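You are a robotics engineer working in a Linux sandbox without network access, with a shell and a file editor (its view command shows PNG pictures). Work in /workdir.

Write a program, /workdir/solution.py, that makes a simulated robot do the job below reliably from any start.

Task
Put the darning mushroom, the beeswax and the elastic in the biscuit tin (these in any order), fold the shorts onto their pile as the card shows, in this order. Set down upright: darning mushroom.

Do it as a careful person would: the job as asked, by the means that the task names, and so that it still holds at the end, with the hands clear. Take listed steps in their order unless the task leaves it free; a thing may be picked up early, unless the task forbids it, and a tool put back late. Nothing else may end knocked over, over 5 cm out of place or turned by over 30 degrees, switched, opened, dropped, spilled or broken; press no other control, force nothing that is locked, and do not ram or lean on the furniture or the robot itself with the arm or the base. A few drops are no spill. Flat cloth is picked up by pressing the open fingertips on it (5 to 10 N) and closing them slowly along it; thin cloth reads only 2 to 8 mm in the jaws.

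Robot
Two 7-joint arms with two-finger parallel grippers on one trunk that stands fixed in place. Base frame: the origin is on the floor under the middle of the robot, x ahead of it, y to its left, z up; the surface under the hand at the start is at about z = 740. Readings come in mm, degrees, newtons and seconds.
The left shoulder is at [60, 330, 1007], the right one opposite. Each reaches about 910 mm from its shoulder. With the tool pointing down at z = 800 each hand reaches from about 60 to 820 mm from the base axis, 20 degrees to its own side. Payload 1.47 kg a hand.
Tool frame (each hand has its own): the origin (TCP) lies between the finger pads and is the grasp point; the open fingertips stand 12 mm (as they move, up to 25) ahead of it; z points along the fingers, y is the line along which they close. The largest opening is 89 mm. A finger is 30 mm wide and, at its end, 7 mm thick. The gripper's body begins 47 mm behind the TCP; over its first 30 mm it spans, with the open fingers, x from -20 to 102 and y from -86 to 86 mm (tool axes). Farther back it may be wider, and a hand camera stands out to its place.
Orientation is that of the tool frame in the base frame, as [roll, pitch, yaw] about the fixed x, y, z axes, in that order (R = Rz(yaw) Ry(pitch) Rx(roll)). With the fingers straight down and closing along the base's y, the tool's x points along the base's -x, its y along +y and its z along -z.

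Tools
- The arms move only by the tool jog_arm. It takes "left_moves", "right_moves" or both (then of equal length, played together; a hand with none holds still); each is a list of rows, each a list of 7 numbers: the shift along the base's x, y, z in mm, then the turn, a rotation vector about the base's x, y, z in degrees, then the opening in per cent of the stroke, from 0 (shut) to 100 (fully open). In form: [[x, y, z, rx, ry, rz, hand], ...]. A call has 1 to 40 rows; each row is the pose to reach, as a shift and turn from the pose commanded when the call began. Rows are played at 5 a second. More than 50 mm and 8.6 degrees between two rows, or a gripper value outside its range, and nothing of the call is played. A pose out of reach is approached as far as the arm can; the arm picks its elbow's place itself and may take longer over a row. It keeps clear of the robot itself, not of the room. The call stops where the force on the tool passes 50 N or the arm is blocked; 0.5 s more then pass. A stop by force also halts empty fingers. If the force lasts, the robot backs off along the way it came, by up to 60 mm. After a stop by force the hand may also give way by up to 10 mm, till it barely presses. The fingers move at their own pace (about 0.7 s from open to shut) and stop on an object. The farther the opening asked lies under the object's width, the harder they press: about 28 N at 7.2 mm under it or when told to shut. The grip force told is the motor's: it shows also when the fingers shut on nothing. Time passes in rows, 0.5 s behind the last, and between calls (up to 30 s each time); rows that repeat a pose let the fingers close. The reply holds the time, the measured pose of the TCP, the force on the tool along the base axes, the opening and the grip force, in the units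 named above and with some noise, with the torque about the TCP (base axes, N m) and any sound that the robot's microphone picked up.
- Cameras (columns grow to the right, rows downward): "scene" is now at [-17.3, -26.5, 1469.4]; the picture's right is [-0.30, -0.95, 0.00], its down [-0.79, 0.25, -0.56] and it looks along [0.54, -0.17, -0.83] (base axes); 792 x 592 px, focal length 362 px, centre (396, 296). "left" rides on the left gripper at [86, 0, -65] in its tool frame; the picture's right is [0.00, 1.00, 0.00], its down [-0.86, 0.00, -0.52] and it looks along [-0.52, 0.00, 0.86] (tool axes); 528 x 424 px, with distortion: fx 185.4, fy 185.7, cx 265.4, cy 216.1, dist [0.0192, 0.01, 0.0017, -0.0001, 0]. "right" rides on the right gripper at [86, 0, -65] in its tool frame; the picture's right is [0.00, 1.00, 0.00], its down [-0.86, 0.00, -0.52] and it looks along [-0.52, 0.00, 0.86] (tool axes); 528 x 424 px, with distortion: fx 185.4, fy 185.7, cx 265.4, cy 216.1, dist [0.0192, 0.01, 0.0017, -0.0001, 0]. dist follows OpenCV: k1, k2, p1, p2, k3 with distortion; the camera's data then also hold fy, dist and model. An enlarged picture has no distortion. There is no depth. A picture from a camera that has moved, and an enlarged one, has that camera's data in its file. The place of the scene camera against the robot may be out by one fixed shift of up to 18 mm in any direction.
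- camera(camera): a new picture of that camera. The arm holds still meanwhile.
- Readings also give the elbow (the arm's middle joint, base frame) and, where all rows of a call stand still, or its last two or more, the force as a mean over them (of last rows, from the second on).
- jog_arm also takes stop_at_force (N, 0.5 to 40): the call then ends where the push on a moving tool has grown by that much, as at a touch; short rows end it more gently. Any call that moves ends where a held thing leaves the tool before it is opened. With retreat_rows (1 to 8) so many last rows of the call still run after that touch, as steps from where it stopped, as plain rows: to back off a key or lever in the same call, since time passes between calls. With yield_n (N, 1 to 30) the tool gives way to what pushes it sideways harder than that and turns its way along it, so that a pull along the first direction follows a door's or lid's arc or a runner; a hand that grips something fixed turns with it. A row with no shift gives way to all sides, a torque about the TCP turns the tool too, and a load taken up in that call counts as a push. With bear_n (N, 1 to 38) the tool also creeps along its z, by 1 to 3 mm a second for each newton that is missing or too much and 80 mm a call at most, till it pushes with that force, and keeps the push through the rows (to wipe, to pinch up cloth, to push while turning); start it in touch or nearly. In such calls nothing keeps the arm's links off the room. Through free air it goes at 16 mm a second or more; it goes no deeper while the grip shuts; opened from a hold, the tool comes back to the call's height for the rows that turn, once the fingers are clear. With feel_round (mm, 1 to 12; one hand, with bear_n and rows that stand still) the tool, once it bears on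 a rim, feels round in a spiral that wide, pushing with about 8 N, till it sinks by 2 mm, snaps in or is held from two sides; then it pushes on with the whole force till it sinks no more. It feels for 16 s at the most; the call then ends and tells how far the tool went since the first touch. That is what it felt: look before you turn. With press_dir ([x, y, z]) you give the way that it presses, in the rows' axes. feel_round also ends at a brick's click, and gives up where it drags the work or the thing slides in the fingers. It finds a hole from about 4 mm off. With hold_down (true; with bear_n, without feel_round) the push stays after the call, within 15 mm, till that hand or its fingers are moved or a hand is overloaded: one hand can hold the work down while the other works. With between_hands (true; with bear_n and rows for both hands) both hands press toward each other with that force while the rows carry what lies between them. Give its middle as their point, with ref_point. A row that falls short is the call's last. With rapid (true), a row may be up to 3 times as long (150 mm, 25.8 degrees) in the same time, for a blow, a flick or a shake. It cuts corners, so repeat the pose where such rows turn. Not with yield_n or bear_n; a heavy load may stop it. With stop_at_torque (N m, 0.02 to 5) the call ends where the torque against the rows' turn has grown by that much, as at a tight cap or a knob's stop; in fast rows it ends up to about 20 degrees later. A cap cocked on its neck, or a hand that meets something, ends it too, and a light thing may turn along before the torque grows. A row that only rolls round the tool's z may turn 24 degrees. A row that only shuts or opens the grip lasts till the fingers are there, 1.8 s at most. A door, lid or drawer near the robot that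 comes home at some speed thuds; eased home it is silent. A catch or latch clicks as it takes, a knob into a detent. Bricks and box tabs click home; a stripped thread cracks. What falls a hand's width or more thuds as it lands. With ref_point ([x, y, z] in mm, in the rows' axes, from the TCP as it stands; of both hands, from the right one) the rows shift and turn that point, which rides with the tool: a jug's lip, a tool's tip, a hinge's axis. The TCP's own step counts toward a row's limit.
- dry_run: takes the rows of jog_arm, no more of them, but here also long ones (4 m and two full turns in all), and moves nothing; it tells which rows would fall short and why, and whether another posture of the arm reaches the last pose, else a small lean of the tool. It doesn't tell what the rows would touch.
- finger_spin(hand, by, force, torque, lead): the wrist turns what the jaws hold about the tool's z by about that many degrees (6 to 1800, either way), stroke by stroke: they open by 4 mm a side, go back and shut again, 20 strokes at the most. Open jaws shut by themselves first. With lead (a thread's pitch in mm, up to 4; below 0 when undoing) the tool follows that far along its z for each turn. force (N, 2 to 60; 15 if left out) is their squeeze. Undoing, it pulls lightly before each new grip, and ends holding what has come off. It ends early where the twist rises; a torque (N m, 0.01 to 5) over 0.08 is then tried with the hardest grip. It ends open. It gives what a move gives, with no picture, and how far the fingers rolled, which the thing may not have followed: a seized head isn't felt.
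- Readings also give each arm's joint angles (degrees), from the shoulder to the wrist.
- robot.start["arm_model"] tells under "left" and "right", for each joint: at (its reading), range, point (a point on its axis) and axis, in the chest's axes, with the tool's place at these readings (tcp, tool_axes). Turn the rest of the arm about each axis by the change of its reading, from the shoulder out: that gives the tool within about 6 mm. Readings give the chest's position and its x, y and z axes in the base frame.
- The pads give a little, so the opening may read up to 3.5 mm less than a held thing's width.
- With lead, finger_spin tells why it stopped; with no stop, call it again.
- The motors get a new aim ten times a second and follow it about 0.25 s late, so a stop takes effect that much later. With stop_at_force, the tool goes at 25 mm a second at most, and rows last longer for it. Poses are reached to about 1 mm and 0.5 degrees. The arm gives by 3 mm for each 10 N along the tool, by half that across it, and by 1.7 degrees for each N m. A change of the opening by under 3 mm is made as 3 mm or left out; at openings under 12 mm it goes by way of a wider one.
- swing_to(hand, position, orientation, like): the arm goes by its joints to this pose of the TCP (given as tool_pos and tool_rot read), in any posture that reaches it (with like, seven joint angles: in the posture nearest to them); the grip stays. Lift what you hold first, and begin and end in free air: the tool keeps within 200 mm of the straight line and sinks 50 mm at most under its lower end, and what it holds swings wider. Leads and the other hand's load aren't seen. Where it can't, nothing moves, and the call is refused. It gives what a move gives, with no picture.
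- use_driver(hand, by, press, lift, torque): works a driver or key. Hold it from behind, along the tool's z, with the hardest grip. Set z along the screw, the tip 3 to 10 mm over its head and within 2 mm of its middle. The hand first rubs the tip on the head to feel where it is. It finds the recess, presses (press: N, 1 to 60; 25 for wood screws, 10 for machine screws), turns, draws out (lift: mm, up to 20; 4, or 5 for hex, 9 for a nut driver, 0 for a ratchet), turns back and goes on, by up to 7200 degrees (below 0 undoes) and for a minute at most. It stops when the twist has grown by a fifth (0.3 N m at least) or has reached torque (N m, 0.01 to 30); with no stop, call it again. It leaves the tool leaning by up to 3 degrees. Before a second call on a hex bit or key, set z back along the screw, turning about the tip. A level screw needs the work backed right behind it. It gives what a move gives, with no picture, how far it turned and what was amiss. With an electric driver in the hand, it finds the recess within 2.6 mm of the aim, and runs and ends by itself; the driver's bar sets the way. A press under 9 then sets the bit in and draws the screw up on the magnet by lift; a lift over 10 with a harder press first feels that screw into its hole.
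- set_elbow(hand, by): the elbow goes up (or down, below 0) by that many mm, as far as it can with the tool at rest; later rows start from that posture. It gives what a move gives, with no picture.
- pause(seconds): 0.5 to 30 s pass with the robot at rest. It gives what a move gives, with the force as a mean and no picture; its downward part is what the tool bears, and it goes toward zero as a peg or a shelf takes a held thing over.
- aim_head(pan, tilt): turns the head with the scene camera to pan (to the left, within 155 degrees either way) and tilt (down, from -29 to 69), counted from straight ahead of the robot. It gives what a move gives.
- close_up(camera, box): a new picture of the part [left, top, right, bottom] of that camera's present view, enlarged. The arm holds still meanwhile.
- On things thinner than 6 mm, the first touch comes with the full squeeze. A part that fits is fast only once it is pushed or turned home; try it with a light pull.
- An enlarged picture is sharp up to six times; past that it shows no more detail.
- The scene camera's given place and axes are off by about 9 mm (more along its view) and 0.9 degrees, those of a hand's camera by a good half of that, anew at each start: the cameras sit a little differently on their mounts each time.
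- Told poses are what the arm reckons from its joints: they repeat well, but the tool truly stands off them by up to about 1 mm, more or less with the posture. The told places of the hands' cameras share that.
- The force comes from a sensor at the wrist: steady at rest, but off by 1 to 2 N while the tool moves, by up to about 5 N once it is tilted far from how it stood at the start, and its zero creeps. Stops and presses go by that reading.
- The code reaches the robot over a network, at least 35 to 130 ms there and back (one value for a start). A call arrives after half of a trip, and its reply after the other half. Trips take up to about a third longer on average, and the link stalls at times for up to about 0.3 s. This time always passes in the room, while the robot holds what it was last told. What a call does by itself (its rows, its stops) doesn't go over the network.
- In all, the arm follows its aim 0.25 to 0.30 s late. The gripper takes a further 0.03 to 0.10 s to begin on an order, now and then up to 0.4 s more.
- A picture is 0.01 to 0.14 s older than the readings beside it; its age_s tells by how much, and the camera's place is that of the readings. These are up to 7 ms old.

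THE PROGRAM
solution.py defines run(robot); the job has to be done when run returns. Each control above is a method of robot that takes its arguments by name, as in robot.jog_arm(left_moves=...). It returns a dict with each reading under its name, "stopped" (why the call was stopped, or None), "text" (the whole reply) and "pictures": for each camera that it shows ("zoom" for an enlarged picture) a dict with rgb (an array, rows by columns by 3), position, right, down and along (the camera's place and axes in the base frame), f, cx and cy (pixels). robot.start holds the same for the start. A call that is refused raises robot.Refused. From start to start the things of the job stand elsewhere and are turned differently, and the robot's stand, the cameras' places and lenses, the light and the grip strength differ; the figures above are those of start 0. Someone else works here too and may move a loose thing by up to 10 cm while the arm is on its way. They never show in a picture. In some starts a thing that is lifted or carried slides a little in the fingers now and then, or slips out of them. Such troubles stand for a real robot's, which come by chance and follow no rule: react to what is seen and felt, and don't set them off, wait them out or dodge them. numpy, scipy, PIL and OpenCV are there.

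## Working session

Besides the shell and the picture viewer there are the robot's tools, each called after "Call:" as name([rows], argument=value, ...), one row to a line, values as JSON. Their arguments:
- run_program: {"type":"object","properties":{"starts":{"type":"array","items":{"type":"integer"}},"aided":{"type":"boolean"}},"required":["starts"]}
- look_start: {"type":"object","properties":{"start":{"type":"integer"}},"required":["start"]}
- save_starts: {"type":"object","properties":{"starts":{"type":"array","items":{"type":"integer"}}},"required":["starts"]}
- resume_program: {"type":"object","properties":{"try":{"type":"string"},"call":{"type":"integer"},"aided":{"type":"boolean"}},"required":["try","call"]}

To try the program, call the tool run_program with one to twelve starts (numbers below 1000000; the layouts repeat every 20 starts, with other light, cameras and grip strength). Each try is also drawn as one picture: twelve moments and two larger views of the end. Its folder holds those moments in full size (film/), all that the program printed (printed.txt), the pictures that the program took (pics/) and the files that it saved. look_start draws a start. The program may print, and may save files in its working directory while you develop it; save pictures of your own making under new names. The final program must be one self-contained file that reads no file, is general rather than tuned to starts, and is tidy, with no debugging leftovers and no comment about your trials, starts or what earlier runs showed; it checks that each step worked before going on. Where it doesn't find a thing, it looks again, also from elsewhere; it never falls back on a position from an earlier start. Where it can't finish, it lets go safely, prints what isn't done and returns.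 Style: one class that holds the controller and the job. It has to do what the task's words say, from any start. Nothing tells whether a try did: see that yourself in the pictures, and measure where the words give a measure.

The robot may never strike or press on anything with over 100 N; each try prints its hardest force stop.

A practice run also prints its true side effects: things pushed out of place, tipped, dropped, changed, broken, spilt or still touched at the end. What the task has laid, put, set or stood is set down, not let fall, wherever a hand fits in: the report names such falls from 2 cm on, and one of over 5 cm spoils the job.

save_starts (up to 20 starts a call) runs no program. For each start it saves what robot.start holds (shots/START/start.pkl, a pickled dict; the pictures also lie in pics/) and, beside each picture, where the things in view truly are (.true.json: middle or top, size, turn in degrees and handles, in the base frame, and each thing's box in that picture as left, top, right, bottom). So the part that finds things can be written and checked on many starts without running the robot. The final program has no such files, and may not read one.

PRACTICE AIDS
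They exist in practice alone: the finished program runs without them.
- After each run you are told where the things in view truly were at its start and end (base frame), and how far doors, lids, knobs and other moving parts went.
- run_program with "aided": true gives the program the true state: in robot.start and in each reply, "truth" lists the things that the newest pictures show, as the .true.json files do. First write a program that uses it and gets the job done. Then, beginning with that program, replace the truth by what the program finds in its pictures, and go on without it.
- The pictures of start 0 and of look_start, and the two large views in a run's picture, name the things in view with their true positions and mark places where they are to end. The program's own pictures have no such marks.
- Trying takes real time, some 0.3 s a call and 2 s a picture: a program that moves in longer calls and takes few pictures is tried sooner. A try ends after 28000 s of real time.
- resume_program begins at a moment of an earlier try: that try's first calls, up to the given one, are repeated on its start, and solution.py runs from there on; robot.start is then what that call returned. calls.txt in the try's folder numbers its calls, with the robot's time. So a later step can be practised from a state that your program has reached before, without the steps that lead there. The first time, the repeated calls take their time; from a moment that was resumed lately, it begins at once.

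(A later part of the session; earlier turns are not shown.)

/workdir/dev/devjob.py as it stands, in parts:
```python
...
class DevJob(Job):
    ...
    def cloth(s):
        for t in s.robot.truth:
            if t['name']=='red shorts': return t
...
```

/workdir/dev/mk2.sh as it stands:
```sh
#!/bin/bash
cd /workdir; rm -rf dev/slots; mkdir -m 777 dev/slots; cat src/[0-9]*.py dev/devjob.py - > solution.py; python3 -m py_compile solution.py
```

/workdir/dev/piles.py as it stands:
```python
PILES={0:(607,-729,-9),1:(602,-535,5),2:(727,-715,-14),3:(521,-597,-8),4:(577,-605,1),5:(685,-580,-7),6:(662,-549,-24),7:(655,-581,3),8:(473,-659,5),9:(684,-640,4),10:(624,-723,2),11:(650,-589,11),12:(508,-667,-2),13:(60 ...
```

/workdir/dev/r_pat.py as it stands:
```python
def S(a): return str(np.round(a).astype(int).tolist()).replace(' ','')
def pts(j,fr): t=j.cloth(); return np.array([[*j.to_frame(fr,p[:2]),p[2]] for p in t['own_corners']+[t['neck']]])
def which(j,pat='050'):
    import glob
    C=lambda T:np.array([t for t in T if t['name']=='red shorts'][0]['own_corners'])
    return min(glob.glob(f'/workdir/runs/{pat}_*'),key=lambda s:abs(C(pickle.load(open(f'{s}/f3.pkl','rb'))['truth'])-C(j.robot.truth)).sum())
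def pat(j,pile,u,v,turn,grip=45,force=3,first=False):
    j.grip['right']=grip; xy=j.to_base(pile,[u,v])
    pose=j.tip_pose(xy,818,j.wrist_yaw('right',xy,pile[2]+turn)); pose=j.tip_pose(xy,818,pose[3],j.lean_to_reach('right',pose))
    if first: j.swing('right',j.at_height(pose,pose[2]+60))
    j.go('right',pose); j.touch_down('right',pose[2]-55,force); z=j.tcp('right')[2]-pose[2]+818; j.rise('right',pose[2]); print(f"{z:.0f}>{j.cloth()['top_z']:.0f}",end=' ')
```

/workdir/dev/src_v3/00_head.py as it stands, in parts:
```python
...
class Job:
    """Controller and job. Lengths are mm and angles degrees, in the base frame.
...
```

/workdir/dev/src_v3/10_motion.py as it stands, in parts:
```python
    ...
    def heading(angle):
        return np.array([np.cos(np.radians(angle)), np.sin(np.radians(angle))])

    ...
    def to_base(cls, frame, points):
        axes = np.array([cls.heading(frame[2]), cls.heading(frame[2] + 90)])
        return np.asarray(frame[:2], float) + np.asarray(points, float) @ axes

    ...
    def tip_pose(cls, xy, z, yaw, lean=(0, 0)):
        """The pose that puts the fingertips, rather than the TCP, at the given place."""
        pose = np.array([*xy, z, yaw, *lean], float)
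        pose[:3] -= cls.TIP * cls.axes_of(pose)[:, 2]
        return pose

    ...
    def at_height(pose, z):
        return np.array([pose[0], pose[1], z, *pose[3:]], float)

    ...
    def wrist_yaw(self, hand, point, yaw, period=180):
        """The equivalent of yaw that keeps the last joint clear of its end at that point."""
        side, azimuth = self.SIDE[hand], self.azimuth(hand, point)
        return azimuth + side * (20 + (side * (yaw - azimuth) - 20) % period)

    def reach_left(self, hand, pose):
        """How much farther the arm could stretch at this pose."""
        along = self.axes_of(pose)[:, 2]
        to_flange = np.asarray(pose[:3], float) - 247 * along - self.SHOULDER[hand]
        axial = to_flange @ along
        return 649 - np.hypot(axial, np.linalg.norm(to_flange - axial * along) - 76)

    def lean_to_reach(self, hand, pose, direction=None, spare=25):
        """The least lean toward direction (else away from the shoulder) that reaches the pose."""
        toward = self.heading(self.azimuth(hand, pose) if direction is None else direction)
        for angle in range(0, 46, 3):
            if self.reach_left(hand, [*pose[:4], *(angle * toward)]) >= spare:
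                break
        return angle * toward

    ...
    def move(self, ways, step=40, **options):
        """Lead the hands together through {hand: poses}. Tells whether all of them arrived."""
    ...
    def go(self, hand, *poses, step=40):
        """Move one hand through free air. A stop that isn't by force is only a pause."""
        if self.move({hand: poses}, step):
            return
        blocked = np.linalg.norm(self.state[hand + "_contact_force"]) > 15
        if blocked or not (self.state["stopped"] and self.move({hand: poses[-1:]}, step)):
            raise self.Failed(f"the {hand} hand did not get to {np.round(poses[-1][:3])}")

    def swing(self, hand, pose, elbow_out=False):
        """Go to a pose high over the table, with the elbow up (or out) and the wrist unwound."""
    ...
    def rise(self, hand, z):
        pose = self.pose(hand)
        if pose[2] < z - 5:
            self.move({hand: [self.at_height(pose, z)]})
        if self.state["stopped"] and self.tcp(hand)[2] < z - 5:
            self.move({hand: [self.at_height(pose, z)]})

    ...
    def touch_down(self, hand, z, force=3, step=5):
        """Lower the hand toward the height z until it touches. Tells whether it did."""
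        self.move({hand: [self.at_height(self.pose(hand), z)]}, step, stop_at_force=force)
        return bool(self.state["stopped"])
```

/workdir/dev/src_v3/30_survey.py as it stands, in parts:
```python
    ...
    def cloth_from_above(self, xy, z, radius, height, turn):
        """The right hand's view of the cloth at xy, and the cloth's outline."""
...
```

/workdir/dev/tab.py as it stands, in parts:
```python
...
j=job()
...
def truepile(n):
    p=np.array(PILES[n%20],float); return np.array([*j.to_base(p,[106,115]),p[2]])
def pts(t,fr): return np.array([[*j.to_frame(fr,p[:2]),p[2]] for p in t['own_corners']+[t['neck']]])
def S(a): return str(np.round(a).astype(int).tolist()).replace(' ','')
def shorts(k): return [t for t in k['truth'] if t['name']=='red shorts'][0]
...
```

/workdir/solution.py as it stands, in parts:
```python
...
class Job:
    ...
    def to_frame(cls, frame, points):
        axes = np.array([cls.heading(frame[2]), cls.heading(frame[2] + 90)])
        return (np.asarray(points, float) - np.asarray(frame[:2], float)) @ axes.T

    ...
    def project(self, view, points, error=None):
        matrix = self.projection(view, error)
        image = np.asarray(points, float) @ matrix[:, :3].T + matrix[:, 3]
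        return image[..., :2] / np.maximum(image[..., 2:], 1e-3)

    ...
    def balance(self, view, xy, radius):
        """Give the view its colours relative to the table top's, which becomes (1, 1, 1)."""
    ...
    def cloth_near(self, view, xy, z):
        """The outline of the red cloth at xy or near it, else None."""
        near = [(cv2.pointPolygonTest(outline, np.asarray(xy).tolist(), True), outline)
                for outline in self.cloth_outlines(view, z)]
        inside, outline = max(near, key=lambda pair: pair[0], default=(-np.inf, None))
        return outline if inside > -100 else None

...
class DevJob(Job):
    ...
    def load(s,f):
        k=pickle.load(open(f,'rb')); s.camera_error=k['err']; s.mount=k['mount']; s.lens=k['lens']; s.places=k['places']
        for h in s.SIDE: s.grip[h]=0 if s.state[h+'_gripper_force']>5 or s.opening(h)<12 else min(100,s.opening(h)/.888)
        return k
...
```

Call:
run_program(starts=[2,22,42,62,82,102,122,142], aided=true)

```text
start 2: the program ran to its end; ended at 287 s after 158 calls; force stops 0; side effects: none; picture: runs/077_start2/film.png
truly, at the start (base frame, mm): darning mushroom middle [488.0, 239.0, 768.0], turned 158.0 degrees; biscuit tin top [695.0, 105.0, 744.0], turned -90.0 degrees; beeswax middle [434.0, -74.0, 750.0], turned -160.0 degrees; elastic middle [474.0, 158.0, 753.0], turned 10.0 degrees; red shorts middle [659.0, -280.0, 743.0], its own corners (two of the hem, then the upper outer ends) [[478.0, -40.0, 748.0], [478.0, -520.0, 748.0], [842.0, -428.0, 748.0], [841.0, -136.0, 752.0]], the middle of its top edge [842.0, -280.0, 742.0], 100% lying open; biscuit tin middle [695.0, 105.0, 757.0], turned -90.0 degrees
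truly, at the end (base frame, mm): darning mushroom middle [685.0, 123.0, 772.0], turned -68.0 degrees; biscuit tin top [695.0, 105.0, 744.0], turned -90.0 degrees; beeswax middle [664.0, 72.0, 754.0], turned -91.0 degrees; elastic middle [733.0, 95.0, 756.0], turned 142.0 degrees; red shorts middle [721.0, -683.0, 782.0], its own corners (two of the hem, then the upper outer ends) [[741.0, -778.0, 772.0], [764.0, -796.0, 774.0], [815.0, -757.0, 773.0], [811.0, -766.0, 791.0]], the middle of its top edge [861.0, -635.0, 788.0], 30% lying open
55 miss darning mushroom; VARIANT {'side': 0, 'h0': 145, 'h1': 132, 'a_mid': -20, 'lim': 49} over -15 20 hang [[-53,-42,-155],[-28,-49,-163],[34,71,-184]] mid [[-40,-161,772],[8,-146,741],[18,-83,741]]
P10.4 ext [-220. -217.] [12. 16.] top 798.0 [[-74,-171,772],[-47,-183,774],[-7,-133,773],[-9,-143,791],[8,-3,788]]
Done: the things are in the tin and the shorts lie folded on their pile.

start 22: the program ran to its end; ended at 273 s after 152 calls; force stops 0; side effects: none; picture: runs/077_start22/film.png
truly, at the start (base frame, mm): darning mushroom middle [488.0, 239.0, 768.0], turned 158.0 degrees; biscuit tin top [695.0, 105.0, 744.0], turned -90.0 degrees; beeswax middle [434.0, -74.0, 750.0], turned -160.0 degrees; elastic middle [474.0, 158.0, 753.0], turned 10.0 degrees; red shorts middle [659.0, -280.0, 743.0], its own corners (two of the hem, then the upper outer ends) [[478.0, -40.0, 748.0], [478.0, -520.0, 748.0], [842.0, -428.0, 748.0], [841.0, -136.0, 752.0]], the middle of its top edge [842.0, -280.0, 742.0], 100% lying open; biscuit tin middle [695.0, 105.0, 757.0], turned -90.0 degrees
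truly, at the end (base frame, mm): darning mushroom middle [665.0, 132.0, 772.0], turned -79.0 degrees; biscuit tin top [695.0, 105.0, 744.0], turned -90.0 degrees; beeswax middle [663.0, 72.0, 754.0], turned -90.0 degrees; elastic middle [729.0, 91.0, 756.0], turned 137.0 degrees; red shorts middle [717.0, -682.0, 783.0], its own corners (two of the hem, then the upper outer ends) [[719.0, -735.0, 773.0], [758.0, -804.0, 772.0], [826.0, -741.0, 772.0], [810.0, -753.0, 795.0]], the middle of its top edge [776.0, -682.0, 772.0], 28% lying open
!! 49 left hand out of reach, approached as far as the arm can: row 2 (row 2: the arm is stretched; short by 24.0 mm and 0.0 degrees)
VARIANT {'side': -28, 'aside': 80, 'h0': 165, 'h1': 150} over -55 -10 hang [[-9,-15,-171],[24,-21,-179],[-3,94,-159]] mid [[-40,-124,776],[30,-129,741],[-61,-73,772]]
P10.8 ext [-218. -216.] [-3. 16.] top 803.0 [[-104,-137,773],[-50,-195,772],[1,-118,772],[-11,-133,795],[-61,-72,772]]
Not done: folding the shorts onto their pile (they stick out over the pile by 15 mm).

start 42: the program ran to its end; ended at 282 s after 152 calls; force stops 0; side effects: none; picture: runs/077_start42/film.png
truly, at the start (base frame, mm): darning mushroom middle [488.0, 239.0, 768.0], turned 158.0 degrees; biscuit tin top [695.0, 105.0, 744.0], turned -90.0 degrees; beeswax middle [434.0, -74.0, 750.0], turned -160.0 degrees; elastic middle [474.0, 158.0, 753.0], turned 10.0 degrees; red shorts middle [659.0, -280.0, 743.0], its own corners (two of the hem, then the upper outer ends) [[478.0, -40.0, 748.0], [478.0, -520.0, 748.0], [842.0, -428.0, 748.0], [841.0, -136.0, 752.0]], the middle of its top edge [842.0, -280.0, 742.0], 100% lying open; biscuit tin middle [695.0, 105.0, 757.0], turned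 -90.0 degrees
truly, at the end (base frame, mm): darning mushroom middle [661.0, 133.0, 772.0], turned -79.0 degrees; biscuit tin top [695.0, 105.0, 744.0], turned -90.0 degrees; beeswax middle [662.0, 75.0, 754.0], turned -90.0 degrees; elastic middle [729.0, 96.0, 756.0], turned 142.0 degrees; red shorts middle [724.0, -680.0, 784.0], its own corners (two of the hem, then the upper outer ends) [[739.0, -779.0, 772.0], [754.0, -796.0, 781.0], [830.0, -747.0, 772.0], [810.0, -750.0, 799.0]], the middle of its top edge [806.0, -688.0, 772.0], 26% lying open
VARIANT {'side': -15, 'aside': 90, 'h0': 150, 'h1': 135, 'a_mid': -10} over -45 5 hang [[-34,-26,-167],[-8,-40,-179],[20,98,-163]] mid [[-4,-151,743],[32,-161,741],[-32,-77,772]]
P8.1 ext [-212. -216.] [ 7. 14.] top 803.0 [[-78,-177,772],[-60,-190,781],[2,-125,772],[-16,-133,799],[-33,-73,772]]
Done: the things are in the tin and the shorts lie folded on their pile.

start 62: the program ran to its end; ended at 266 s after 152 calls; force stops 0; side effects: none; picture: runs/077_start62/film.png
truly, at the start (base frame, mm): darning mushroom middle [488.0, 239.0, 768.0], turned 158.0 degrees; biscuit tin top [695.0, 105.0, 744.0], turned -90.0 degrees; beeswax middle [434.0, -74.0, 750.0], turned -160.0 degrees; elastic middle [474.0, 158.0, 753.0], turned 10.0 degrees; red shorts middle [659.0, -280.0, 743.0], its own corners (two of the hem, then the upper outer ends) [[478.0, -40.0, 748.0], [478.0, -520.0, 748.0], [842.0, -428.0, 748.0], [841.0, -136.0, 752.0]], the middle of its top edge [842.0, -280.0, 742.0], 100% lying open; biscuit tin middle [695.0, 105.0, 757.0], turned -90.0 degrees
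truly, at the end (base frame, mm): darning mushroom middle [677.0, 133.0, 772.0], turned -81.0 degrees; biscuit tin top [695.0, 105.0, 744.0], turned -90.0 degrees; beeswax middle [662.0, 77.0, 754.0], turned -90.0 degrees; elastic middle [727.0, 92.0, 756.0], turned 142.0 degrees; red shorts middle [718.0, -676.0, 784.0], its own corners (two of the hem, then the upper outer ends) [[714.0, -779.0, 772.0], [754.0, -792.0, 772.0], [823.0, -740.0, 772.0], [812.0, -756.0, 789.0]], the middle of its top edge [817.0, -675.0, 772.0], 28% lying open
VARIANT {'side': -15} over -35 0 hang [[-27,-33,-167],[-2,-35,-174],[11,96,-165]] mid [[-44,-162,772],[11,-142,744],[-26,-65,772]]
P10.9 ext [-220. -217.] [ 5. 18.] top 804.0 [[-100,-181,772],[-59,-184,772],[-3,-118,772],[-10,-136,789],[-24,-56,772]]
Not done: folding the shorts onto their pile (they stick out over the pile by 18 mm).

start 82: the program ran to its end; ended at 278 s after 152 calls; force stops 0; side effects: none; picture: runs/077_start82/film.png
truly, at the start (base frame, mm): darning mushroom middle [488.0, 239.0, 768.0], turned 158.0 degrees; biscuit tin top [695.0, 105.0, 744.0], turned -90.0 degrees; beeswax middle [434.0, -74.0, 750.0], turned -160.0 degrees; elastic middle [474.0, 158.0, 753.0], turned 10.0 degrees; red shorts middle [659.0, -280.0, 743.0], its own corners (two of the hem, then the upper outer ends) [[478.0, -40.0, 748.0], [478.0, -520.0, 748.0], [842.0, -428.0, 748.0], [841.0, -136.0, 752.0]], the middle of its top edge [842.0, -280.0, 742.0], 100% lying open; biscuit tin middle [695.0, 105.0, 757.0], turned -90.0 degrees
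truly, at the end (base frame, mm): darning mushroom middle [666.0, 131.0, 772.0], turned -81.0 degrees; biscuit tin top [695.0, 105.0, 744.0], turned -90.0 degrees; beeswax middle [663.0, 73.0, 754.0], turned -90.0 degrees; elastic middle [729.0, 91.0, 756.0], turned 142.0 degrees; red shorts middle [727.0, -682.0, 783.0], its own corners (two of the hem, then the upper outer ends) [[751.0, -766.0, 772.0], [741.0, -797.0, 772.0], [818.0, -764.0, 774.0], [803.0, -764.0, 794.0]], the middle of its top edge [862.0, -639.0, 788.0], 28% lying open
!! 49 left hand out of reach, approached as far as the arm can: row 2 (row 2: the arm is stretched; short by 12.0 mm and 0.0 degrees)
VARIANT {'side': 0, 'h0': 145, 'h1': 132, 'a_mid': -20, 'lim': 49} over -15 20 hang [[-25,-24,-161],[-2,-48,-167],[46,74,-176]] mid [[11,-134,745],[34,-153,741],[32,-80,741]]
P9.3 ext [-212. -217.] [14. 11.] top 807.0 [[-68,-159,772],[-71,-192,772],[-4,-142,774],[-18,-145,794],[9,-10,788]]
Done: the things are in the tin and the shorts lie folded on their pile.

start 102: the program ran to its end; ended at 291 s after 163 calls; force stops 0; side effects: none; picture: runs/077_start102/film.png
truly, at the start (base frame, mm): darning mushroom middle [488.0, 239.0, 768.0], turned 158.0 degrees; biscuit tin top [695.0, 105.0, 744.0], turned -90.0 degrees; beeswax middle [434.0, -74.0, 750.0], turned -160.0 degrees; elastic middle [474.0, 158.0, 753.0], turned 10.0 degrees; red shorts middle [659.0, -280.0, 743.0], its own corners (two of the hem, then the upper outer ends) [[478.0, -40.0, 748.0], [478.0, -520.0, 748.0], [842.0, -428.0, 748.0], [841.0, -136.0, 752.0]], the middle of its top edge [842.0, -280.0, 742.0], 100% lying open; biscuit tin middle [695.0, 105.0, 757.0], turned -90.0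 degrees
truly, at the end (base frame, mm): darning mushroom middle [673.0, 128.0, 772.0], turned -79.0 degrees; biscuit tin top [695.0, 105.0, 744.0], turned -90.0 degrees; beeswax middle [665.0, 71.0, 754.0], turned -90.0 degrees; elastic middle [732.0, 92.0, 756.0], turned 152.0 degrees; red shorts middle [722.0, -679.0, 784.0], its own corners (two of the hem, then the upper outer ends) [[732.0, -778.0, 772.0], [746.0, -794.0, 782.0], [829.0, -742.0, 772.0], [810.0, -765.0, 783.0]], the middle of its top edge [805.0, -694.0, 772.0], 27% lying open
43 miss elastic; VARIANT {'side': -15, 'aside': 90, 'h0': 150, 'h1': 135, 'a_mid': -10} over -45 5 hang [[-21,-21,-167],[11,-34,-174],[14,96,-166]] mid [[4,-126,749],[50,-145,741],[-33,-85,772]]
P10.4 ext [-217. -219.] [12. 25.] top 804.0 [[-84,-175,772],[-66,-187,782],[1,-117,772],[-11,-144,783],[-32,-76,772]]
Not done: folding the shorts onto their pile (they stick out over the pile by 21 mm).

start 122: the program ran to its end; ended at 270 s after 152 calls; force stops 0; side effects: none; picture: runs/077_start122/film.png
truly, at the start (base frame, mm): darning mushroom middle [488.0, 239.0, 768.0], turned 158.0 degrees; biscuit tin top [695.0, 105.0, 744.0], turned -90.0 degrees; beeswax middle [434.0, -74.0, 750.0], turned -160.0 degrees; elastic middle [474.0, 158.0, 753.0], turned 10.0 degrees; red shorts middle [659.0, -280.0, 743.0], its own corners (two of the hem, then the upper outer ends) [[478.0, -40.0, 748.0], [478.0, -520.0, 748.0], [842.0, -428.0, 748.0], [841.0, -136.0, 752.0]], the middle of its top edge [842.0, -280.0, 742.0], 100% lying open; biscuit tin middle [695.0, 105.0, 757.0], turned -90.0 degrees
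truly, at the end (base frame, mm): darning mushroom middle [673.0, 126.0, 772.0], turned -80.0 degrees; biscuit tin top [695.0, 105.0, 744.0], turned -90.0 degrees; beeswax middle [664.0, 73.0, 754.0], turned -90.0 degrees; elastic middle [732.0, 95.0, 756.0], turned 141.0 degrees; red shorts middle [718.0, -681.0, 784.0], its own corners (two of the hem, then the upper outer ends) [[740.0, -776.0, 772.0], [758.0, -799.0, 772.0], [829.0, -732.0, 772.0], [815.0, -753.0, 785.0]], the middle of its top edge [777.0, -678.0, 772.0], 26% lying open
VARIANT {'side': -28, 'aside': 80, 'h0': 165, 'h1': 150} over -60 -15 hang [[1,-12,-178],[20,-24,-182],[-2,94,-160]] mid [[-24,-157,772],[21,-135,741],[-64,-72,772]]
P8.4 ext [-219. -218.] [ 3. 15.] top 811.0 [[-78,-173,772],[-55,-191,772],[-1,-110,772],[-10,-133,785],[-64,-69,772]]
Done: the things are in the tin and the shorts lie folded on their pile.

start 142: the program ran to its end; ended at 282 s after 151 calls; force stops 0; side effects: none; picture: runs/077_start142/film.png
truly, at the start (base frame, mm): darning mushroom middle [488.0, 239.0, 768.0], turned 158.0 degrees; biscuit tin top [695.0, 105.0, 744.0], turned -90.0 degrees; beeswax middle [434.0, -74.0, 750.0], turned -160.0 degrees; elastic middle [474.0, 159.0, 753.0], turned 10.0 degrees; red shorts middle [659.0, -280.0, 743.0], its own corners (two of the hem, then the upper outer ends) [[478.0, -40.0, 748.0], [478.0, -520.0, 748.0], [842.0, -428.0, 748.0], [841.0, -135.0, 752.0]], the middle of its top edge [842.0, -280.0, 742.0], 100% lying open; biscuit tin middle [695.0, 105.0, 757.0], turned -90.0 degrees
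truly, at the end (base frame, mm): darning mushroom middle [676.0, 126.0, 772.0], turned -80.0 degrees; biscuit tin top [695.0, 105.0, 744.0], turned -90.0 degrees; beeswax middle [663.0, 73.0, 754.0], turned -91.0 degrees; elastic middle [733.0, 96.0, 756.0], turned 141.0 degrees; red shorts middle [718.0, -691.0, 785.0], its own corners (two of the hem, then the upper outer ends) [[715.0, -758.0, 772.0], [766.0, -749.0, 772.0], [819.0, -755.0, 773.0], [811.0, -771.0, 787.0]], the middle of its top edge [823.0, -679.0, 772.0], 26% lying open
VARIANT {'side': -15} over -35 0 hang [[-17,-16,-167],[11,-32,-172],[22,96,-165]] mid [[-22,-151,772],[17,-128,743],[-21,-68,772]]
P12.4 ext [-216. -218.] [7. 4.] top 805.0 [[-106,-160,772],[-59,-139,772],[-6,-133,773],[-10,-150,787],[-20,-58,772]]
Done: the things are in the tin and the shorts lie folded on their pile.
```

```bash
cd /workdir && cp dev/final_073.py solution.py && cat > dev/sk.py <<'EOF'
exec(open('/workdir/dev/tab.py').read().split("if __name__")[0])
R=[]
for r in sys.argv[1].split(','):
  for d in sorted(glob.glob(f'/workdir/runs/{r}_*')):
    if not os.path.exists(d+'/f3.pkl'): continue
    k=pickle.load(open(d+'/f3.pkl','rb')); j.camera_error=k['err']; v=k['view']; j.balance(v,k['c'],220); pile,ps=k['pile'],k['ps']
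    n=int(d.split('start')[1]); tp=truepile(n)
    sh=j.to_frame(pile,j.cloth_near(v,k['c'],778)); P=pts(shorts(k),pile)
    m=lambda s,u0: s[s[:,0]>u0,1].min()
    R.append((round(P[4,1]),os.path.basename(d)[:3]+'_'+str(n),S(P[2:4,:2]),'pile',round(m(ps,-30)),'off',[round(m(ps,u0)-m(sh,u0)) for u0 in (-25,-30,-35)],'far',round(sh[:,0].max()-ps[:,0].max())))
for r in sorted(R): print(*r)
EOF
python3 dev/sk.py 072,074,076
```

```text
-49 074_229 [[-27,-180],[-33,-162]] pile -143 off [21, 33, 33] far 12
-39 076_62 [[-30,-177],[-22,-165]] pile -143 off [26, 26, 27] far 14
-38 074_209 [[-23,-169],[-26,-167]] pile -145 off [29, 29, 29] far 10
-31 076_82 [[-17,-152],[-35,-166]] pile -143 off [6, 24, 25] far -1
-27 074_249 [[-11,-165],[-21,-150]] pile -143 off [19, 19, 19] far 8
-23 076_2 [[-15,-165],[-19,-152]] pile -143 off [25, 25, 25] far 8
-21 074_247 [[-13,-166],[-15,-139]] pile -144 off [17, 17, 17] far 5
-21 076_22 [[-13,-162],[-8,-148]] pile -143 off [15, 15, 15] far 11
-18 072_322 [[-9,-157],[-20,-149]] pile -143 off [21, 22, 22] far 9
-16 072_320 [[-15,-159],[-16,-157]] pile -145 off [18, 18, 18] far 4
-15 074_245 [[-4,-153],[-16,-141]] pile -144 off [11, 11, 11] far 8
-15 076_102 [[-11,-158],[-16,-144]] pile -143 off [13, 13, 13] far 1
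-15 076_122 [[-20,-153],[-18,-148]] pile -145 off [9, 9, 9] far 5
-13 074_207 [[-3,-150],[-15,-133]] pile -144 off [4, 4, 4] far 4
-12 074_211 [[-10,-155],[-14,-133]] pile -144 off [9, 9, 9] far 1
-10 076_142 [[-14,-154],[-14,-138]] pile -144 off [7, 7, 7] far 5
-10 076_42 [[-6,-154],[-14,-132]] pile -143 off [6, 6, 6] far 7
-9 074_231 [[-4,-151],[-14,-139]] pile -144 off [8, 8, 9] far 1
-9 074_251 [[-4,-151],[-14,-135]] pile -144 off [5, 5, 5] far 3
-8 072_335 [[-1,-147],[-14,-141]] pile -144 off [6, 7, 8] far 3
-8 074_227 [[-5,-150],[-15,-130]] pile -144 off [2, 2, 2] far 1
-7 072_331 [[-13,-150],[-8,-138]] pile -144 off [2, 2, 2] far 1
-6 074_225 [[-4,-149],[-11,-131]] pile -144 off [2, 2, 2] far 1
-3 072_324 [[-11,-146],[-14,-139]] pile -145 off [1, 2, 2] far -3
-1 072_332 [[-2,-147],[-11,-140]] pile -145 off [6, 6, 6] far 0
-1 072_338 [[-4,-147],[-12,-128]] pile -145 off [-1, -1, 0] far -3
1 072_325 [[-2,-145],[-11,-132]] pile -145 off [0, 1, 2] far 0
1 072_334 [[2,-142],[-9,-134]] pile -143 off [1, 1, 2] far 0
2 072_333 [[-2,-141],[-9,-137]] pile -144 off [2, 2, 2] far -3
2 072_337 [[-1,-144],[-12,-139]] pile -145 off [4, 4, 4] far -1
3 072_327 [[2,-142],[-10,-130]] pile -144 off [-1, -1, 0] far -1
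```

```bash
cd /workdir && cat > dev/r_y.py <<'EOF'
def square_up(j,pile):
    V=j.V; ps=j.ps; middle=j.to_base(pile,-j.FOLDED/2)
    for k in range(3):
        sh=j.to_frame(pile,j.cloth_from_above(middle,778,220,370,90)[1])
        off=ps[ps[:,0]>-32,1].min()-sh[sh[:,0]>-32,1].min()
        print('|off',round(off),S(pts(j,pile)[:,:2]),round(j.cloth()['top_z']),end=' ')
        if off<9 or k==2: break
        shift=V.get('gain',1.1)*off; u0=V.get('su',-25); v0=V.get('sv',-50)
        a,b=j.to_base(pile,[[u0,v0-shift],[u0-V.get('du',0.15)*shift,v0]])
        yaw=j.wrist_yaw('right',a,pile[2]); lean=j.lean_to_reach('right',j.tip_pose(a,818,yaw),pile[2],15)
        pose=j.tip_pose(a,818,yaw,lean); j.grip['right']=V.get('sg',45)
        j.swing('right',j.at_height(pose,pose[2]+60)); j.go('right',pose); j.touch_down('right',pose[2]-55,force=V.get('sf',4))
        j.move({'right':[j.pose('right')+[*(b-a),0,0,0,0]]},5,bear_n=V.get('sf',4),press_dir=[0,0,-1])
        j.rise('right',pose[2])
    print()
def pat_down(j,pile): square_up(j,pile); Job.pat_down(j,pile)
DevJob.pat_down=pat_down
EOF
(cat dev/r_pat.py dev/piles.py; echo "VARIANTS=[{'aside':60,'a0':10,'a1':60,'top':56},{'aside':85,'a0':10,'a1':55,'top':56},{'aside':60,'top':56,'sf':6},{'aside':75,'a0':5,'a1':45,'top':56,'sf':2.5}]"; cat dev/r_w.py dev/r_y.py) | dev/mk2.sh; python3 - <<'EOF'
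exec(open('/workdir/dev/tab.py').read().split("if __name__")[0])
pile=truepile(2)
for a in (20,60,85):
    xy=j.to_base(pile,[0,-91-a]); print(a,[(f,round(j.reach_left('right',j.tip_pose(xy,978,pile[2]-90,f*j.heading(pile[2]))))) for f in (44,48,52,54,58)])
xy=j.to_base(pile,[-25,-85]); print([(f,round(j.reach_left('right',j.tip_pose(xy,z,pile[2],f*j.heading(pile[2]))))) for z in (785,818,878) for f in (36,45)])
EOF
```

```text
20 [(44, 4), (48, 16), (52, 27), (54, 31), (58, 40)]
60 [(44, -8), (48, 4), (52, 14), (54, 19), (58, 27)]
85 [(44, -17), (48, -5), (52, 5), (54, 10), (58, 18)]
[(36, 23), (45, 43), (36, 24), (45, 47), (36, 23), (45, 48)]
```

Call:
run_program(starts=[2,22,42,62,82,102,122,142], aided=true)

```text
start 2: the program ran to its end; ended at 319 s after 173 calls; force stops 0; side effects: none; picture: runs/078_start2/film.png
truly, at the start (base frame, mm): darning mushroom middle [488.0, 239.0, 768.0], turned 158.0 degrees; biscuit tin top [695.0, 105.0, 744.0], turned -90.0 degrees; beeswax middle [434.0, -74.0, 750.0], turned -160.0 degrees; elastic middle [474.0, 158.0, 753.0], turned 10.0 degrees; red shorts middle [659.0, -280.0, 743.0], its own corners (two of the hem, then the upper outer ends) [[478.0, -40.0, 748.0], [478.0, -520.0, 748.0], [842.0, -428.0, 748.0], [841.0, -136.0, 752.0]], the middle of its top edge [842.0, -280.0, 742.0], 100% lying open; biscuit tin middle [695.0, 105.0, 757.0], turned -90.0 degrees
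truly, at the end (base frame, mm): darning mushroom middle [674.0, 125.0, 772.0], turned -81.0 degrees; biscuit tin top [695.0, 105.0, 744.0], turned -90.0 degrees; beeswax middle [664.0, 72.0, 754.0], turned -91.0 degrees; elastic middle [732.0, 95.0, 756.0], turned 142.0 degrees; red shorts middle [717.0, -699.0, 783.0], its own corners (two of the hem, then the upper outer ends) [[747.0, -743.0, 772.0], [747.0, -813.0, 772.0], [815.0, -775.0, 777.0], [813.0, -753.0, 796.0]], the middle of its top edge [854.0, -640.0, 776.0], 30% lying open
VARIANT {'aside': 60, 'top': 56, 'sf': 6} over 0 lean 52 hang [[-30,-3,-159],[-11,-43,-168],[50,75,-176]]
|off 27 [[-75,-138],[-63,-205],[-15,-166],[-24,-154],[6,-26]] 815 |off 13 [[-75,-138],[-63,-205],[-8,-156],[-16,-133],[4,-14]] 815 |off 8 [[-75,-138],[-63,-205],[-6,-151],[-14,-125],[3,-11]] 815 
P9.2 ext [-217. -216.] [ 4. -0.] top 801.0 [[-76,-136,772],[-60,-204,772],[-3,-151,777],[-10,-130,796],[2,-11,776]]
Done: the things are in the tin and the shorts lie folded on their pile.

start 22: the program ran to its end; ended at 312 s after 174 calls; force stops 0; side effects: none; picture: runs/078_start22/film.png
truly, at the start (base frame, mm): darning mushroom middle [488.0, 239.0, 768.0], turned 158.0 degrees; biscuit tin top [695.0, 105.0, 744.0], turned -90.0 degrees; beeswax middle [434.0, -74.0, 750.0], turned -160.0 degrees; elastic middle [474.0, 158.0, 753.0], turned 10.0 degrees; red shorts middle [659.0, -280.0, 743.0], its own corners (two of the hem, then the upper outer ends) [[478.0, -40.0, 748.0], [478.0, -520.0, 748.0], [842.0, -428.0, 748.0], [841.0, -136.0, 752.0]], the middle of its top edge [842.0, -280.0, 742.0], 100% lying open; biscuit tin middle [695.0, 105.0, 757.0], turned -90.0 degrees
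truly, at the end (base frame, mm): darning mushroom middle [668.0, 133.0, 772.0], turned -77.0 degrees; biscuit tin top [695.0, 105.0, 744.0], turned -90.0 degrees; beeswax middle [663.0, 73.0, 754.0], turned -90.0 degrees; elastic middle [730.0, 91.0, 756.0], turned 143.0 degrees; red shorts middle [711.0, -691.0, 782.0], its own corners (two of the hem, then the upper outer ends) [[724.0, -768.0, 772.0], [731.0, -821.0, 775.0], [802.0, -768.0, 775.0], [803.0, -762.0, 799.0]], the middle of its top edge [851.0, -639.0, 785.0], 30% lying open
!! 50 left hand out of reach, approached as far as the arm can: row 2 (row 2: the arm is stretched; short by 21.0 mm and 0.0 degrees)
VARIANT {'aside': 75, 'a0': 5, 'a1': 45, 'top': 56, 'sf': 2.5} over 0 lean 54 hang [[-20,-22,-164],[11,-59,-162],[60,71,-164]]
|off 22 [[-92,-170],[-75,-221],[-19,-154],[-24,-162],[3,-28]] 816 |off 10 [[-91,-170],[-75,-221],[-18,-152],[-19,-146],[1,-16]] 816 |off 7 [[-91,-170],[-75,-221],[-17,-151],[-17,-142],[0,-13]] 816 
P8.1 ext [-222. -216.] [-0.  7.] top 801.0 [[-91,-169,772],[-72,-219,775],[-16,-150,775],[-16,-144,799],[1,-14,785]]
Done: the things are in the tin and the shorts lie folded on their pile.

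start 42: the program ran to its end; ended at 307 s after 172 calls; force stops 0; side effects: none; picture: runs/078_start42/film.png
truly, at the start (base frame, mm): darning mushroom middle [488.0, 239.0, 768.0], turned 158.0 degrees; biscuit tin top [695.0, 105.0, 744.0], turned -90.0 degrees; beeswax middle [434.0, -74.0, 750.0], turned -160.0 degrees; elastic middle [474.0, 158.0, 753.0], turned 10.0 degrees; red shorts middle [659.0, -280.0, 743.0], its own corners (two of the hem, then the upper outer ends) [[478.0, -40.0, 748.0], [478.0, -520.0, 748.0], [842.0, -428.0, 748.0], [841.0, -136.0, 752.0]], the middle of its top edge [842.0, -280.0, 742.0], 100% lying open; biscuit tin middle [695.0, 105.0, 757.0], turned -90.0 degrees
truly, at the end (base frame, mm): darning mushroom middle [722.0, 82.0, 772.0], turned 101.0 degrees; biscuit tin top [695.0, 105.0, 744.0], turned -90.0 degrees; beeswax middle [725.0, 141.0, 754.0], turned -90.0 degrees; elastic middle [647.0, 117.0, 756.0], turned 143.0 degrees; red shorts middle [712.0, -695.0, 781.0], its own corners (two of the hem, then the upper outer ends) [[703.0, -788.0, 772.0], [720.0, -829.0, 772.0], [806.0, -779.0, 778.0], [807.0, -749.0, 802.0]], the middle of its top edge [857.0, -647.0, 774.0], 32% lying open
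VARIANT {'aside': 60, 'a0': 10, 'a1': 60, 'top': 56} over 0 lean 52 hang [[-50,-36,-156],[-27,-48,-170],[58,81,-170]]
|off 25 [[-111,-193],[-87,-229],[-18,-174],[-28,-156],[9,-34]] 812 |off 13 [[-111,-193],[-86,-230],[-12,-161],[-20,-138],[7,-22]] 812 |off 13 [[-110,-193],[-86,-230],[-12,-161],[-17,-130],[7,-22]] 812 
P10.7 ext [-229. -221.] [5. 4.] top 802.0 [[-110,-193,772],[-84,-229,772],[-11,-161,778],[-17,-132,802],[7,-21,774]]
Not done: folding the shorts onto their pile (they stick out over the pile by 16 mm).

start 62: the program ran to its end; ended at 294 s after 173 calls; force stops 0; side effects: none; picture: runs/078_start62/film.png
truly, at the start (base frame, mm): darning mushroom middle [488.0, 239.0, 768.0], turned 158.0 degrees; biscuit tin top [695.0, 105.0, 744.0], turned -90.0 degrees; beeswax middle [434.0, -74.0, 750.0], turned -160.0 degrees; elastic middle [474.0, 158.0, 753.0], turned 10.0 degrees; red shorts middle [659.0, -280.0, 743.0], its own corners (two of the hem, then the upper outer ends) [[478.0, -40.0, 748.0], [478.0, -520.0, 748.0], [842.0, -428.0, 748.0], [841.0, -136.0, 752.0]], the middle of its top edge [842.0, -280.0, 742.0], 100% lying open; biscuit tin middle [695.0, 105.0, 757.0], turned -90.0 degrees
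truly, at the end (base frame, mm): darning mushroom middle [668.0, 132.0, 772.0], turned -79.0 degrees; biscuit tin top [695.0, 105.0, 744.0], turned -90.0 degrees; beeswax middle [662.0, 76.0, 754.0], turned -90.0 degrees; elastic middle [729.0, 96.0, 756.0], turned 143.0 degrees; red shorts middle [707.0, -692.0, 782.0], its own corners (two of the hem, then the upper outer ends) [[699.0, -802.0, 772.0], [723.0, -819.0, 772.0], [798.0, -773.0, 784.0], [806.0, -754.0, 800.0]], the middle of its top edge [855.0, -648.0, 776.0], 32% lying open
VARIANT {'aside': 60, 'top': 56, 'sf': 6} over 0 lean 52 hang [[-44,-40,-161],[-22,-50,-164],[53,70,-174]]
|off 43 [[-112,-206],[-86,-218],[-35,-185],[-36,-179],[11,-55]] 815 |off 11 [[-112,-206],[-85,-217],[-23,-153],[-21,-137],[5,-23]] 815 |off 12 [[-112,-206],[-85,-217],[-22,-154],[-18,-133],[5,-21]] 815 
P11.7 ext [-231. -219.] [6. 7.] top 801.0 [[-111,-206,772],[-84,-217,772],[-21,-155,784],[-18,-135,800],[5,-21,776]]
Not done: folding the shorts onto their pile (they stick out over the pile by 18 mm).

start 82: the program ran to its end; ended at 301 s after 164 calls; force stops 0; side effects: none; picture: runs/078_start82/film.png
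truly, at the start (base frame, mm): darning mushroom middle [488.0, 239.0, 768.0], turned 158.0 degrees; biscuit tin top [695.0, 105.0, 744.0], turned -90.0 degrees; beeswax middle [434.0, -74.0, 750.0], turned -160.0 degrees; elastic middle [474.0, 158.0, 753.0], turned 10.0 degrees; red shorts middle [659.0, -280.0, 743.0], its own corners (two of the hem, then the upper outer ends) [[478.0, -40.0, 748.0], [478.0, -520.0, 748.0], [842.0, -428.0, 748.0], [841.0, -136.0, 752.0]], the middle of its top edge [842.0, -280.0, 742.0], 100% lying open; biscuit tin middle [695.0, 105.0, 757.0], turned -90.0 degrees
truly, at the end (base frame, mm): darning mushroom middle [667.0, 131.0, 772.0], turned -80.0 degrees; biscuit tin top [695.0, 105.0, 744.0], turned -90.0 degrees; beeswax middle [663.0, 73.0, 754.0], turned -90.0 degrees; elastic middle [729.0, 92.0, 756.0], turned 142.0 degrees; red shorts middle [719.0, -689.0, 783.0], its own corners (two of the hem, then the upper outer ends) [[702.0, -776.0, 772.0], [736.0, -815.0, 777.0], [810.0, -774.0, 776.0], [805.0, -763.0, 796.0]], the middle of its top edge [862.0, -642.0, 783.0], 29% lying open
VARIANT {'aside': 75, 'a0': 5, 'a1': 45, 'top': 56, 'sf': 2.5} over 0 lean 54 hang [[-31,-17,-165],[-3,-50,-164],[59,63,-173]]
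|off 29 [[-113,-179],[-76,-210],[-13,-159],[-25,-160],[11,-30]] 815 |off 8 [[-113,-179],[-74,-209],[-10,-152],[-17,-137],[10,-11]] 818 
P8.1 ext [-218. -217.] [12.  9.] top 807.0 [[-113,-180,772],[-71,-210,777],[-9,-152,776],[-16,-143,796],[10,-12,783]]
Done: the things are in the tin and the shorts lie folded on their pile.

start 102: the program ran to its end; ended at 310 s after 173 calls; force stops 0; side effects: none; picture: runs/078_start102/film.png
truly, at the start (base frame, mm): darning mushroom middle [488.0, 239.0, 768.0], turned 158.0 degrees; biscuit tin top [695.0, 105.0, 744.0], turned -90.0 degrees; beeswax middle [434.0, -74.0, 750.0], turned -160.0 degrees; elastic middle [474.0, 158.0, 753.0], turned 10.0 degrees; red shorts middle [659.0, -280.0, 743.0], its own corners (two of the hem, then the upper outer ends) [[478.0, -40.0, 748.0], [478.0, -520.0, 748.0], [842.0, -428.0, 748.0], [841.0, -136.0, 752.0]], the middle of its top edge [842.0, -280.0, 742.0], 100% lying open; biscuit tin middle [695.0, 105.0, 757.0], turned -90.0 degrees
truly, at the end (base frame, mm): darning mushroom middle [679.0, 123.0, 772.0], turned -169.0 degrees; biscuit tin top [695.0, 105.0, 744.0], turned -90.0 degrees; beeswax middle [665.0, 69.0, 754.0], turned -90.0 degrees; elastic middle [735.0, 100.0, 756.0], turned 142.0 degrees; red shorts middle [712.0, -692.0, 782.0], its own corners (two of the hem, then the upper outer ends) [[688.0, -804.0, 772.0], [710.0, -827.0, 774.0], [798.0, -782.0, 783.0], [805.0, -751.0, 799.0]], the middle of its top edge [856.0, -654.0, 775.0], 31% lying open
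VARIANT {'aside': 85, 'a0': 10, 'a1': 55, 'top': 56} over 0 lean 54 hang [[-48,-32,-161],[-31,-53,-164],[75,60,-171]]
|off 50 [[-120,-210],[-97,-232],[-32,-191],[-40,-179],[15,-62]] 819 |off 20 [[-120,-210],[-93,-227],[-18,-162],[-22,-136],[8,-26]] 822 |off 20 [[-120,-210],[-93,-227],[-19,-162],[-20,-126],[8,-24]] 822 
P7.2 ext [-238. -222.] [10.  4.] top 803.0 [[-120,-209,772],[-93,-226,774],[-18,-162,783],[-18,-130,799],[7,-24,775]]
Not done: folding the shorts onto their pile (they stick out over the pile by 22 mm).

start 122: the program ran to its end; ended at 311 s after 173 calls; force stops 0; side effects: none; picture: runs/078_start122/film.png
truly, at the start (base frame, mm): darning mushroom middle [488.0, 239.0, 768.0], turned 158.0 degrees; biscuit tin top [695.0, 105.0, 744.0], turned -90.0 degrees; beeswax middle [434.0, -74.0, 750.0], turned -160.0 degrees; elastic middle [474.0, 158.0, 753.0], turned 10.0 degrees; red shorts middle [659.0, -280.0, 743.0], its own corners (two of the hem, then the upper outer ends) [[478.0, -40.0, 748.0], [478.0, -520.0, 748.0], [842.0, -428.0, 748.0], [841.0, -136.0, 752.0]], the middle of its top edge [842.0, -280.0, 742.0], 100% lying open; biscuit tin middle [695.0, 105.0, 757.0], turned -90.0 degrees
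truly, at the end (base frame, mm): darning mushroom middle [669.0, 131.0, 772.0], turned -79.0 degrees; biscuit tin top [695.0, 105.0, 744.0], turned -90.0 degrees; beeswax middle [664.0, 75.0, 754.0], turned -90.0 degrees; elastic middle [732.0, 95.0, 756.0], turned 142.0 degrees; red shorts middle [710.0, -698.0, 782.0], its own corners (two of the hem, then the upper outer ends) [[732.0, -788.0, 777.0], [735.0, -832.0, 774.0], [801.0, -774.0, 777.0], [808.0, -758.0, 798.0]], the middle of its top edge [850.0, -639.0, 779.0], 30% lying open
VARIANT {'aside': 60, 'a0': 10, 'a1': 60, 'top': 56} over 0 lean 52 hang [[-14,-38,-165],[23,-70,-164],[50,74,-170]]
|off 19 [[-83,-186],[-69,-228],[-26,-162],[-24,-154],[-1,-29]] 812 |off 10 [[-83,-186],[-68,-228],[-20,-156],[-18,-141],[-3,-15]] 812 |off 10 [[-82,-186],[-68,-228],[-21,-155],[-18,-136],[-4,-14]] 812 
P8.1 ext [-221. -220.] [-0.  1.] top 802.0 [[-82,-186,777],[-69,-228,774],[-19,-156,777],[-15,-139,798],[-2,-13,779]]
Done: the things are in the tin and the shorts lie folded on their pile.

start 142: the program ran to its end; ended at 313 s after 172 calls; force stops 0; side effects: none; picture: runs/078_start142/film.png
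truly, at the start (base frame, mm): darning mushroom middle [488.0, 239.0, 768.0], turned 158.0 degrees; biscuit tin top [695.0, 105.0, 744.0], turned -90.0 degrees; beeswax middle [434.0, -74.0, 750.0], turned -160.0 degrees; elastic middle [474.0, 159.0, 753.0], turned 10.0 degrees; red shorts middle [659.0, -280.0, 743.0], its own corners (two of the hem, then the upper outer ends) [[478.0, -40.0, 748.0], [478.0, -520.0, 748.0], [842.0, -428.0, 748.0], [841.0, -135.0, 752.0]], the middle of its top edge [842.0, -280.0, 742.0], 100% lying open; biscuit tin middle [695.0, 105.0, 757.0], turned -90.0 degrees
truly, at the end (base frame, mm): darning mushroom middle [675.0, 126.0, 772.0], turned -80.0 degrees; biscuit tin top [695.0, 105.0, 744.0], turned -90.0 degrees; beeswax middle [663.0, 73.0, 754.0], turned -90.0 degrees; elastic middle [732.0, 96.0, 756.0], turned 142.0 degrees; red shorts middle [720.0, -693.0, 782.0], its own corners (two of the hem, then the upper outer ends) [[722.0, -781.0, 772.0], [730.0, -828.0, 783.0], [810.0, -778.0, 778.0], [811.0, -753.0, 797.0]], the middle of its top edge [862.0, -646.0, 776.0], 31% lying open
VARIANT {'aside': 85, 'a0': 10, 'a1': 55, 'top': 56} over 0 lean 54 hang [[-39,-3,-163],[-18,-30,-172],[56,76,-170]]
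|off 34 [[-95,-180],[-80,-228],[-19,-174],[-31,-163],[12,-38]] 814 |off 14 [[-95,-180],[-77,-224],[-13,-160],[-19,-134],[10,-20]] 813 |off 10 [[-95,-180],[-77,-224],[-11,-156],[-16,-129],[9,-17]] 813 
P7.6 ext [-222. -223.] [12.  9.] top 802.0 [[-94,-180,772],[-75,-224,783],[-9,-156,778],[-14,-132,797],[9,-16,776]]
Done: the things are in the tin and the shorts lie folded on their pile.
```

```bash
cd /workdir && cp dev/final_073.py solution.py && cat > dev/sz.py <<'EOF'
exec(open('/workdir/dev/tab.py').read().split("if __name__")[0])
for r in sys.argv[1].split(','):
  for d in sorted(glob.glob(f'/workdir/runs/{r}_*')):
    if not os.path.exists(d+'/f3.pkl'): continue
    k=pickle.load(open(d+'/f3.pkl','rb')); n=int(d.split('start')[1]); tp=truepile(n); t=shorts(k)
    C=j.to_frame(tp,np.array(t['corners'])[:,:2]); A=np.vstack([C,pts(t,tp)[:,:2]])
    C=C[np.argsort(np.arctan2(*(C-C.mean(0)).T))]
    F=[x for x in k['truth'] if 'folded red' in x['name']]
    print(os.path.basename(d)[:3],n,'corners',S(C),'extent',S(np.ptp(A,axis=0)),'piles',[(S(j.to_frame(tp,x['centre'][:2])),S(x['size']),round(x['yaw']+90-tp[2])) for x in F],'seen',S(k['ps'].min(0)),S(k['ps'].max(0)),'err',S(j.to_frame(tp,k['pile'][:2])))
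EOF
python3 dev/sz.py 072
python3 - <<'EOF'
exec(open('/workdir/dev/tab.py').read().split("if __name__")[0])
ims=[]
for d in ('072_start332','072_start325','072_start337'):
    k=pickle.load(open(f'/workdir/runs/{d}/fp.pkl','rb')); j.camera_error=k['err']; v=k['view']; j.balance(v,k['c'],200); tp=truepile(int(d[-3:]))
    U,W=np.meshgrid(np.arange(30,-250,-.6),np.arange(25,-255,-.6),indexing='ij'); xy=j.to_base(tp,np.stack([U,W],-1))
    im=cv2.remap(np.asarray(v['rgb']),j.project(v,np.dstack([xy,np.full(U.shape,768)])).astype('f4'),None,cv2.INTER_CUBIC)
    g=im[...,0].astype('f4'); g=np.clip((g/np.median(g[150:300,100:300]))**2*150,0,255); im=np.where((im[...,0]>1.3*im[...,1])[...,None],g[...,None]*[.7,.7,1.1],90).clip(0,255).astype('u1').copy()
    for u in (0,-100,-200,-220): cv2.line(im,(0,int((30-u)/.6)),(25,int((30-u)/.6)),(0,255,0),1); cv2.line(im,(200,int((30-u)/.6)),(225,int((30-u)/.6)),(0,255,0),1)
    for w in (0,-220): cv2.line(im,(int((25-w)/.6),200),(int((25-w)/.6),225),(0,255,0),1)
    ims.append(im)
cv2.imwrite('/workdir/view/a.png',np.hstack(ims))
EOF
```

```text
072 320 corners [[-216,-195],[-201,-1],[3,-14],[-56,-212]] extent [219,211] piles [('[-106,-115]', '[242,219,15]', 0), ('[-120,-117]', '[242,219,15]', -2)] seen [-212,-224] [2,2] err [-2,2]
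072 322 corners [[-221,-199],[-201,-13],[5,-18],[-11,-157]] extent [226,186] piles [('[-106,-115]', '[242,219,15]', 0), ('[-119,-111]', '[242,219,15]', -3)] seen [-215,-226] [5,4] err [-3,0]
072 324 corners [[-216,-206],[-200,-22],[-11,-1],[-60,-217]] extent [205,216] piles [('[-106,-115]', '[242,219,15]', 0), ('[-120,-128]', '[242,219,15]', -2)] seen [-213,-224] [3,2] err [-2,3]
072 325 corners [[-203,-205],[-189,-3],[-1,2],[-51,-218]] extent [201,220] piles [('[-107,-115]', '[242,219,15]', 0), ('[-122,-120]', '[242,219,15]', -2)] seen [-213,-224] [3,2] err [-3,1]
072 327 corners [[-206,-199],[-194,-14],[0,5],[-52,-215]] extent [208,220] piles [('[-106,-115]', '[242,219,15]', 0), ('[-121,-128]', '[242,219,15]', -3)] seen [-212,-223] [2,1] err [1,2]
072 331 corners [[-209,-199],[-201,-2],[1,-4],[-58,-218]] extent [210,216] piles [('[-107,-115]', '[242,219,15]', 0), ('[-119,-122]', '[242,219,15]', -3)] seen [-212,-224] [2,2] err [-1,3]
072 332 corners [[-208,-202],[-200,-5],[0,2],[-57,-226]] extent [208,228] piles [('[-106,-115]', '[242,219,15]', 0), ('[-122,-124]', '[242,219,15]', -2)] seen [-212,-224] [2,2] err [-1,3]
072 333 corners [[-209,-198],[-203,-22],[-4,4],[-60,-216]] extent [206,220] piles [('[-106,-115]', '[242,219,15]', 0), ('[-118,-105]', '[242,219,15]', -3)] seen [-213,-224] [3,2] err [-2,2]
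072 334 corners [[-197,-206],[-192,-17],[-1,3],[-54,-216]] extent [201,219] piles [('[-106,-115]', '[242,219,15]', 0), ('[-122,-124]', '[242,219,15]', -3)] seen [-211,-222] [1,0] err [0,2]
072 335 corners [[-217,-191],[-207,-17],[4,-7],[-53,-219]] extent [222,212] piles [('[-106,-115]', '[242,219,15]', 0), ('[-123,-114]', '[242,219,15]', -3)] seen [-211,-223] [1,1] err [-1,1]
072 337 corners [[-199,-205],[-200,-4],[0,4],[-49,-218]] extent [201,221] piles [('[-106,-115]', '[242,219,15]', 0), ('[-124,-106]', '[242,219,15]', -2)] seen [-212,-225] [2,3] err [0,2]
072 338 corners [[-213,-192],[-196,-22],[-3,2],[-52,-218]] extent [211,220] piles [('[-106,-115]', '[242,219,15]', 0), ('[-119,-123]', '[242,219,15]', -2)] seen [-213,-225] [3,3] err [-1,3]
```

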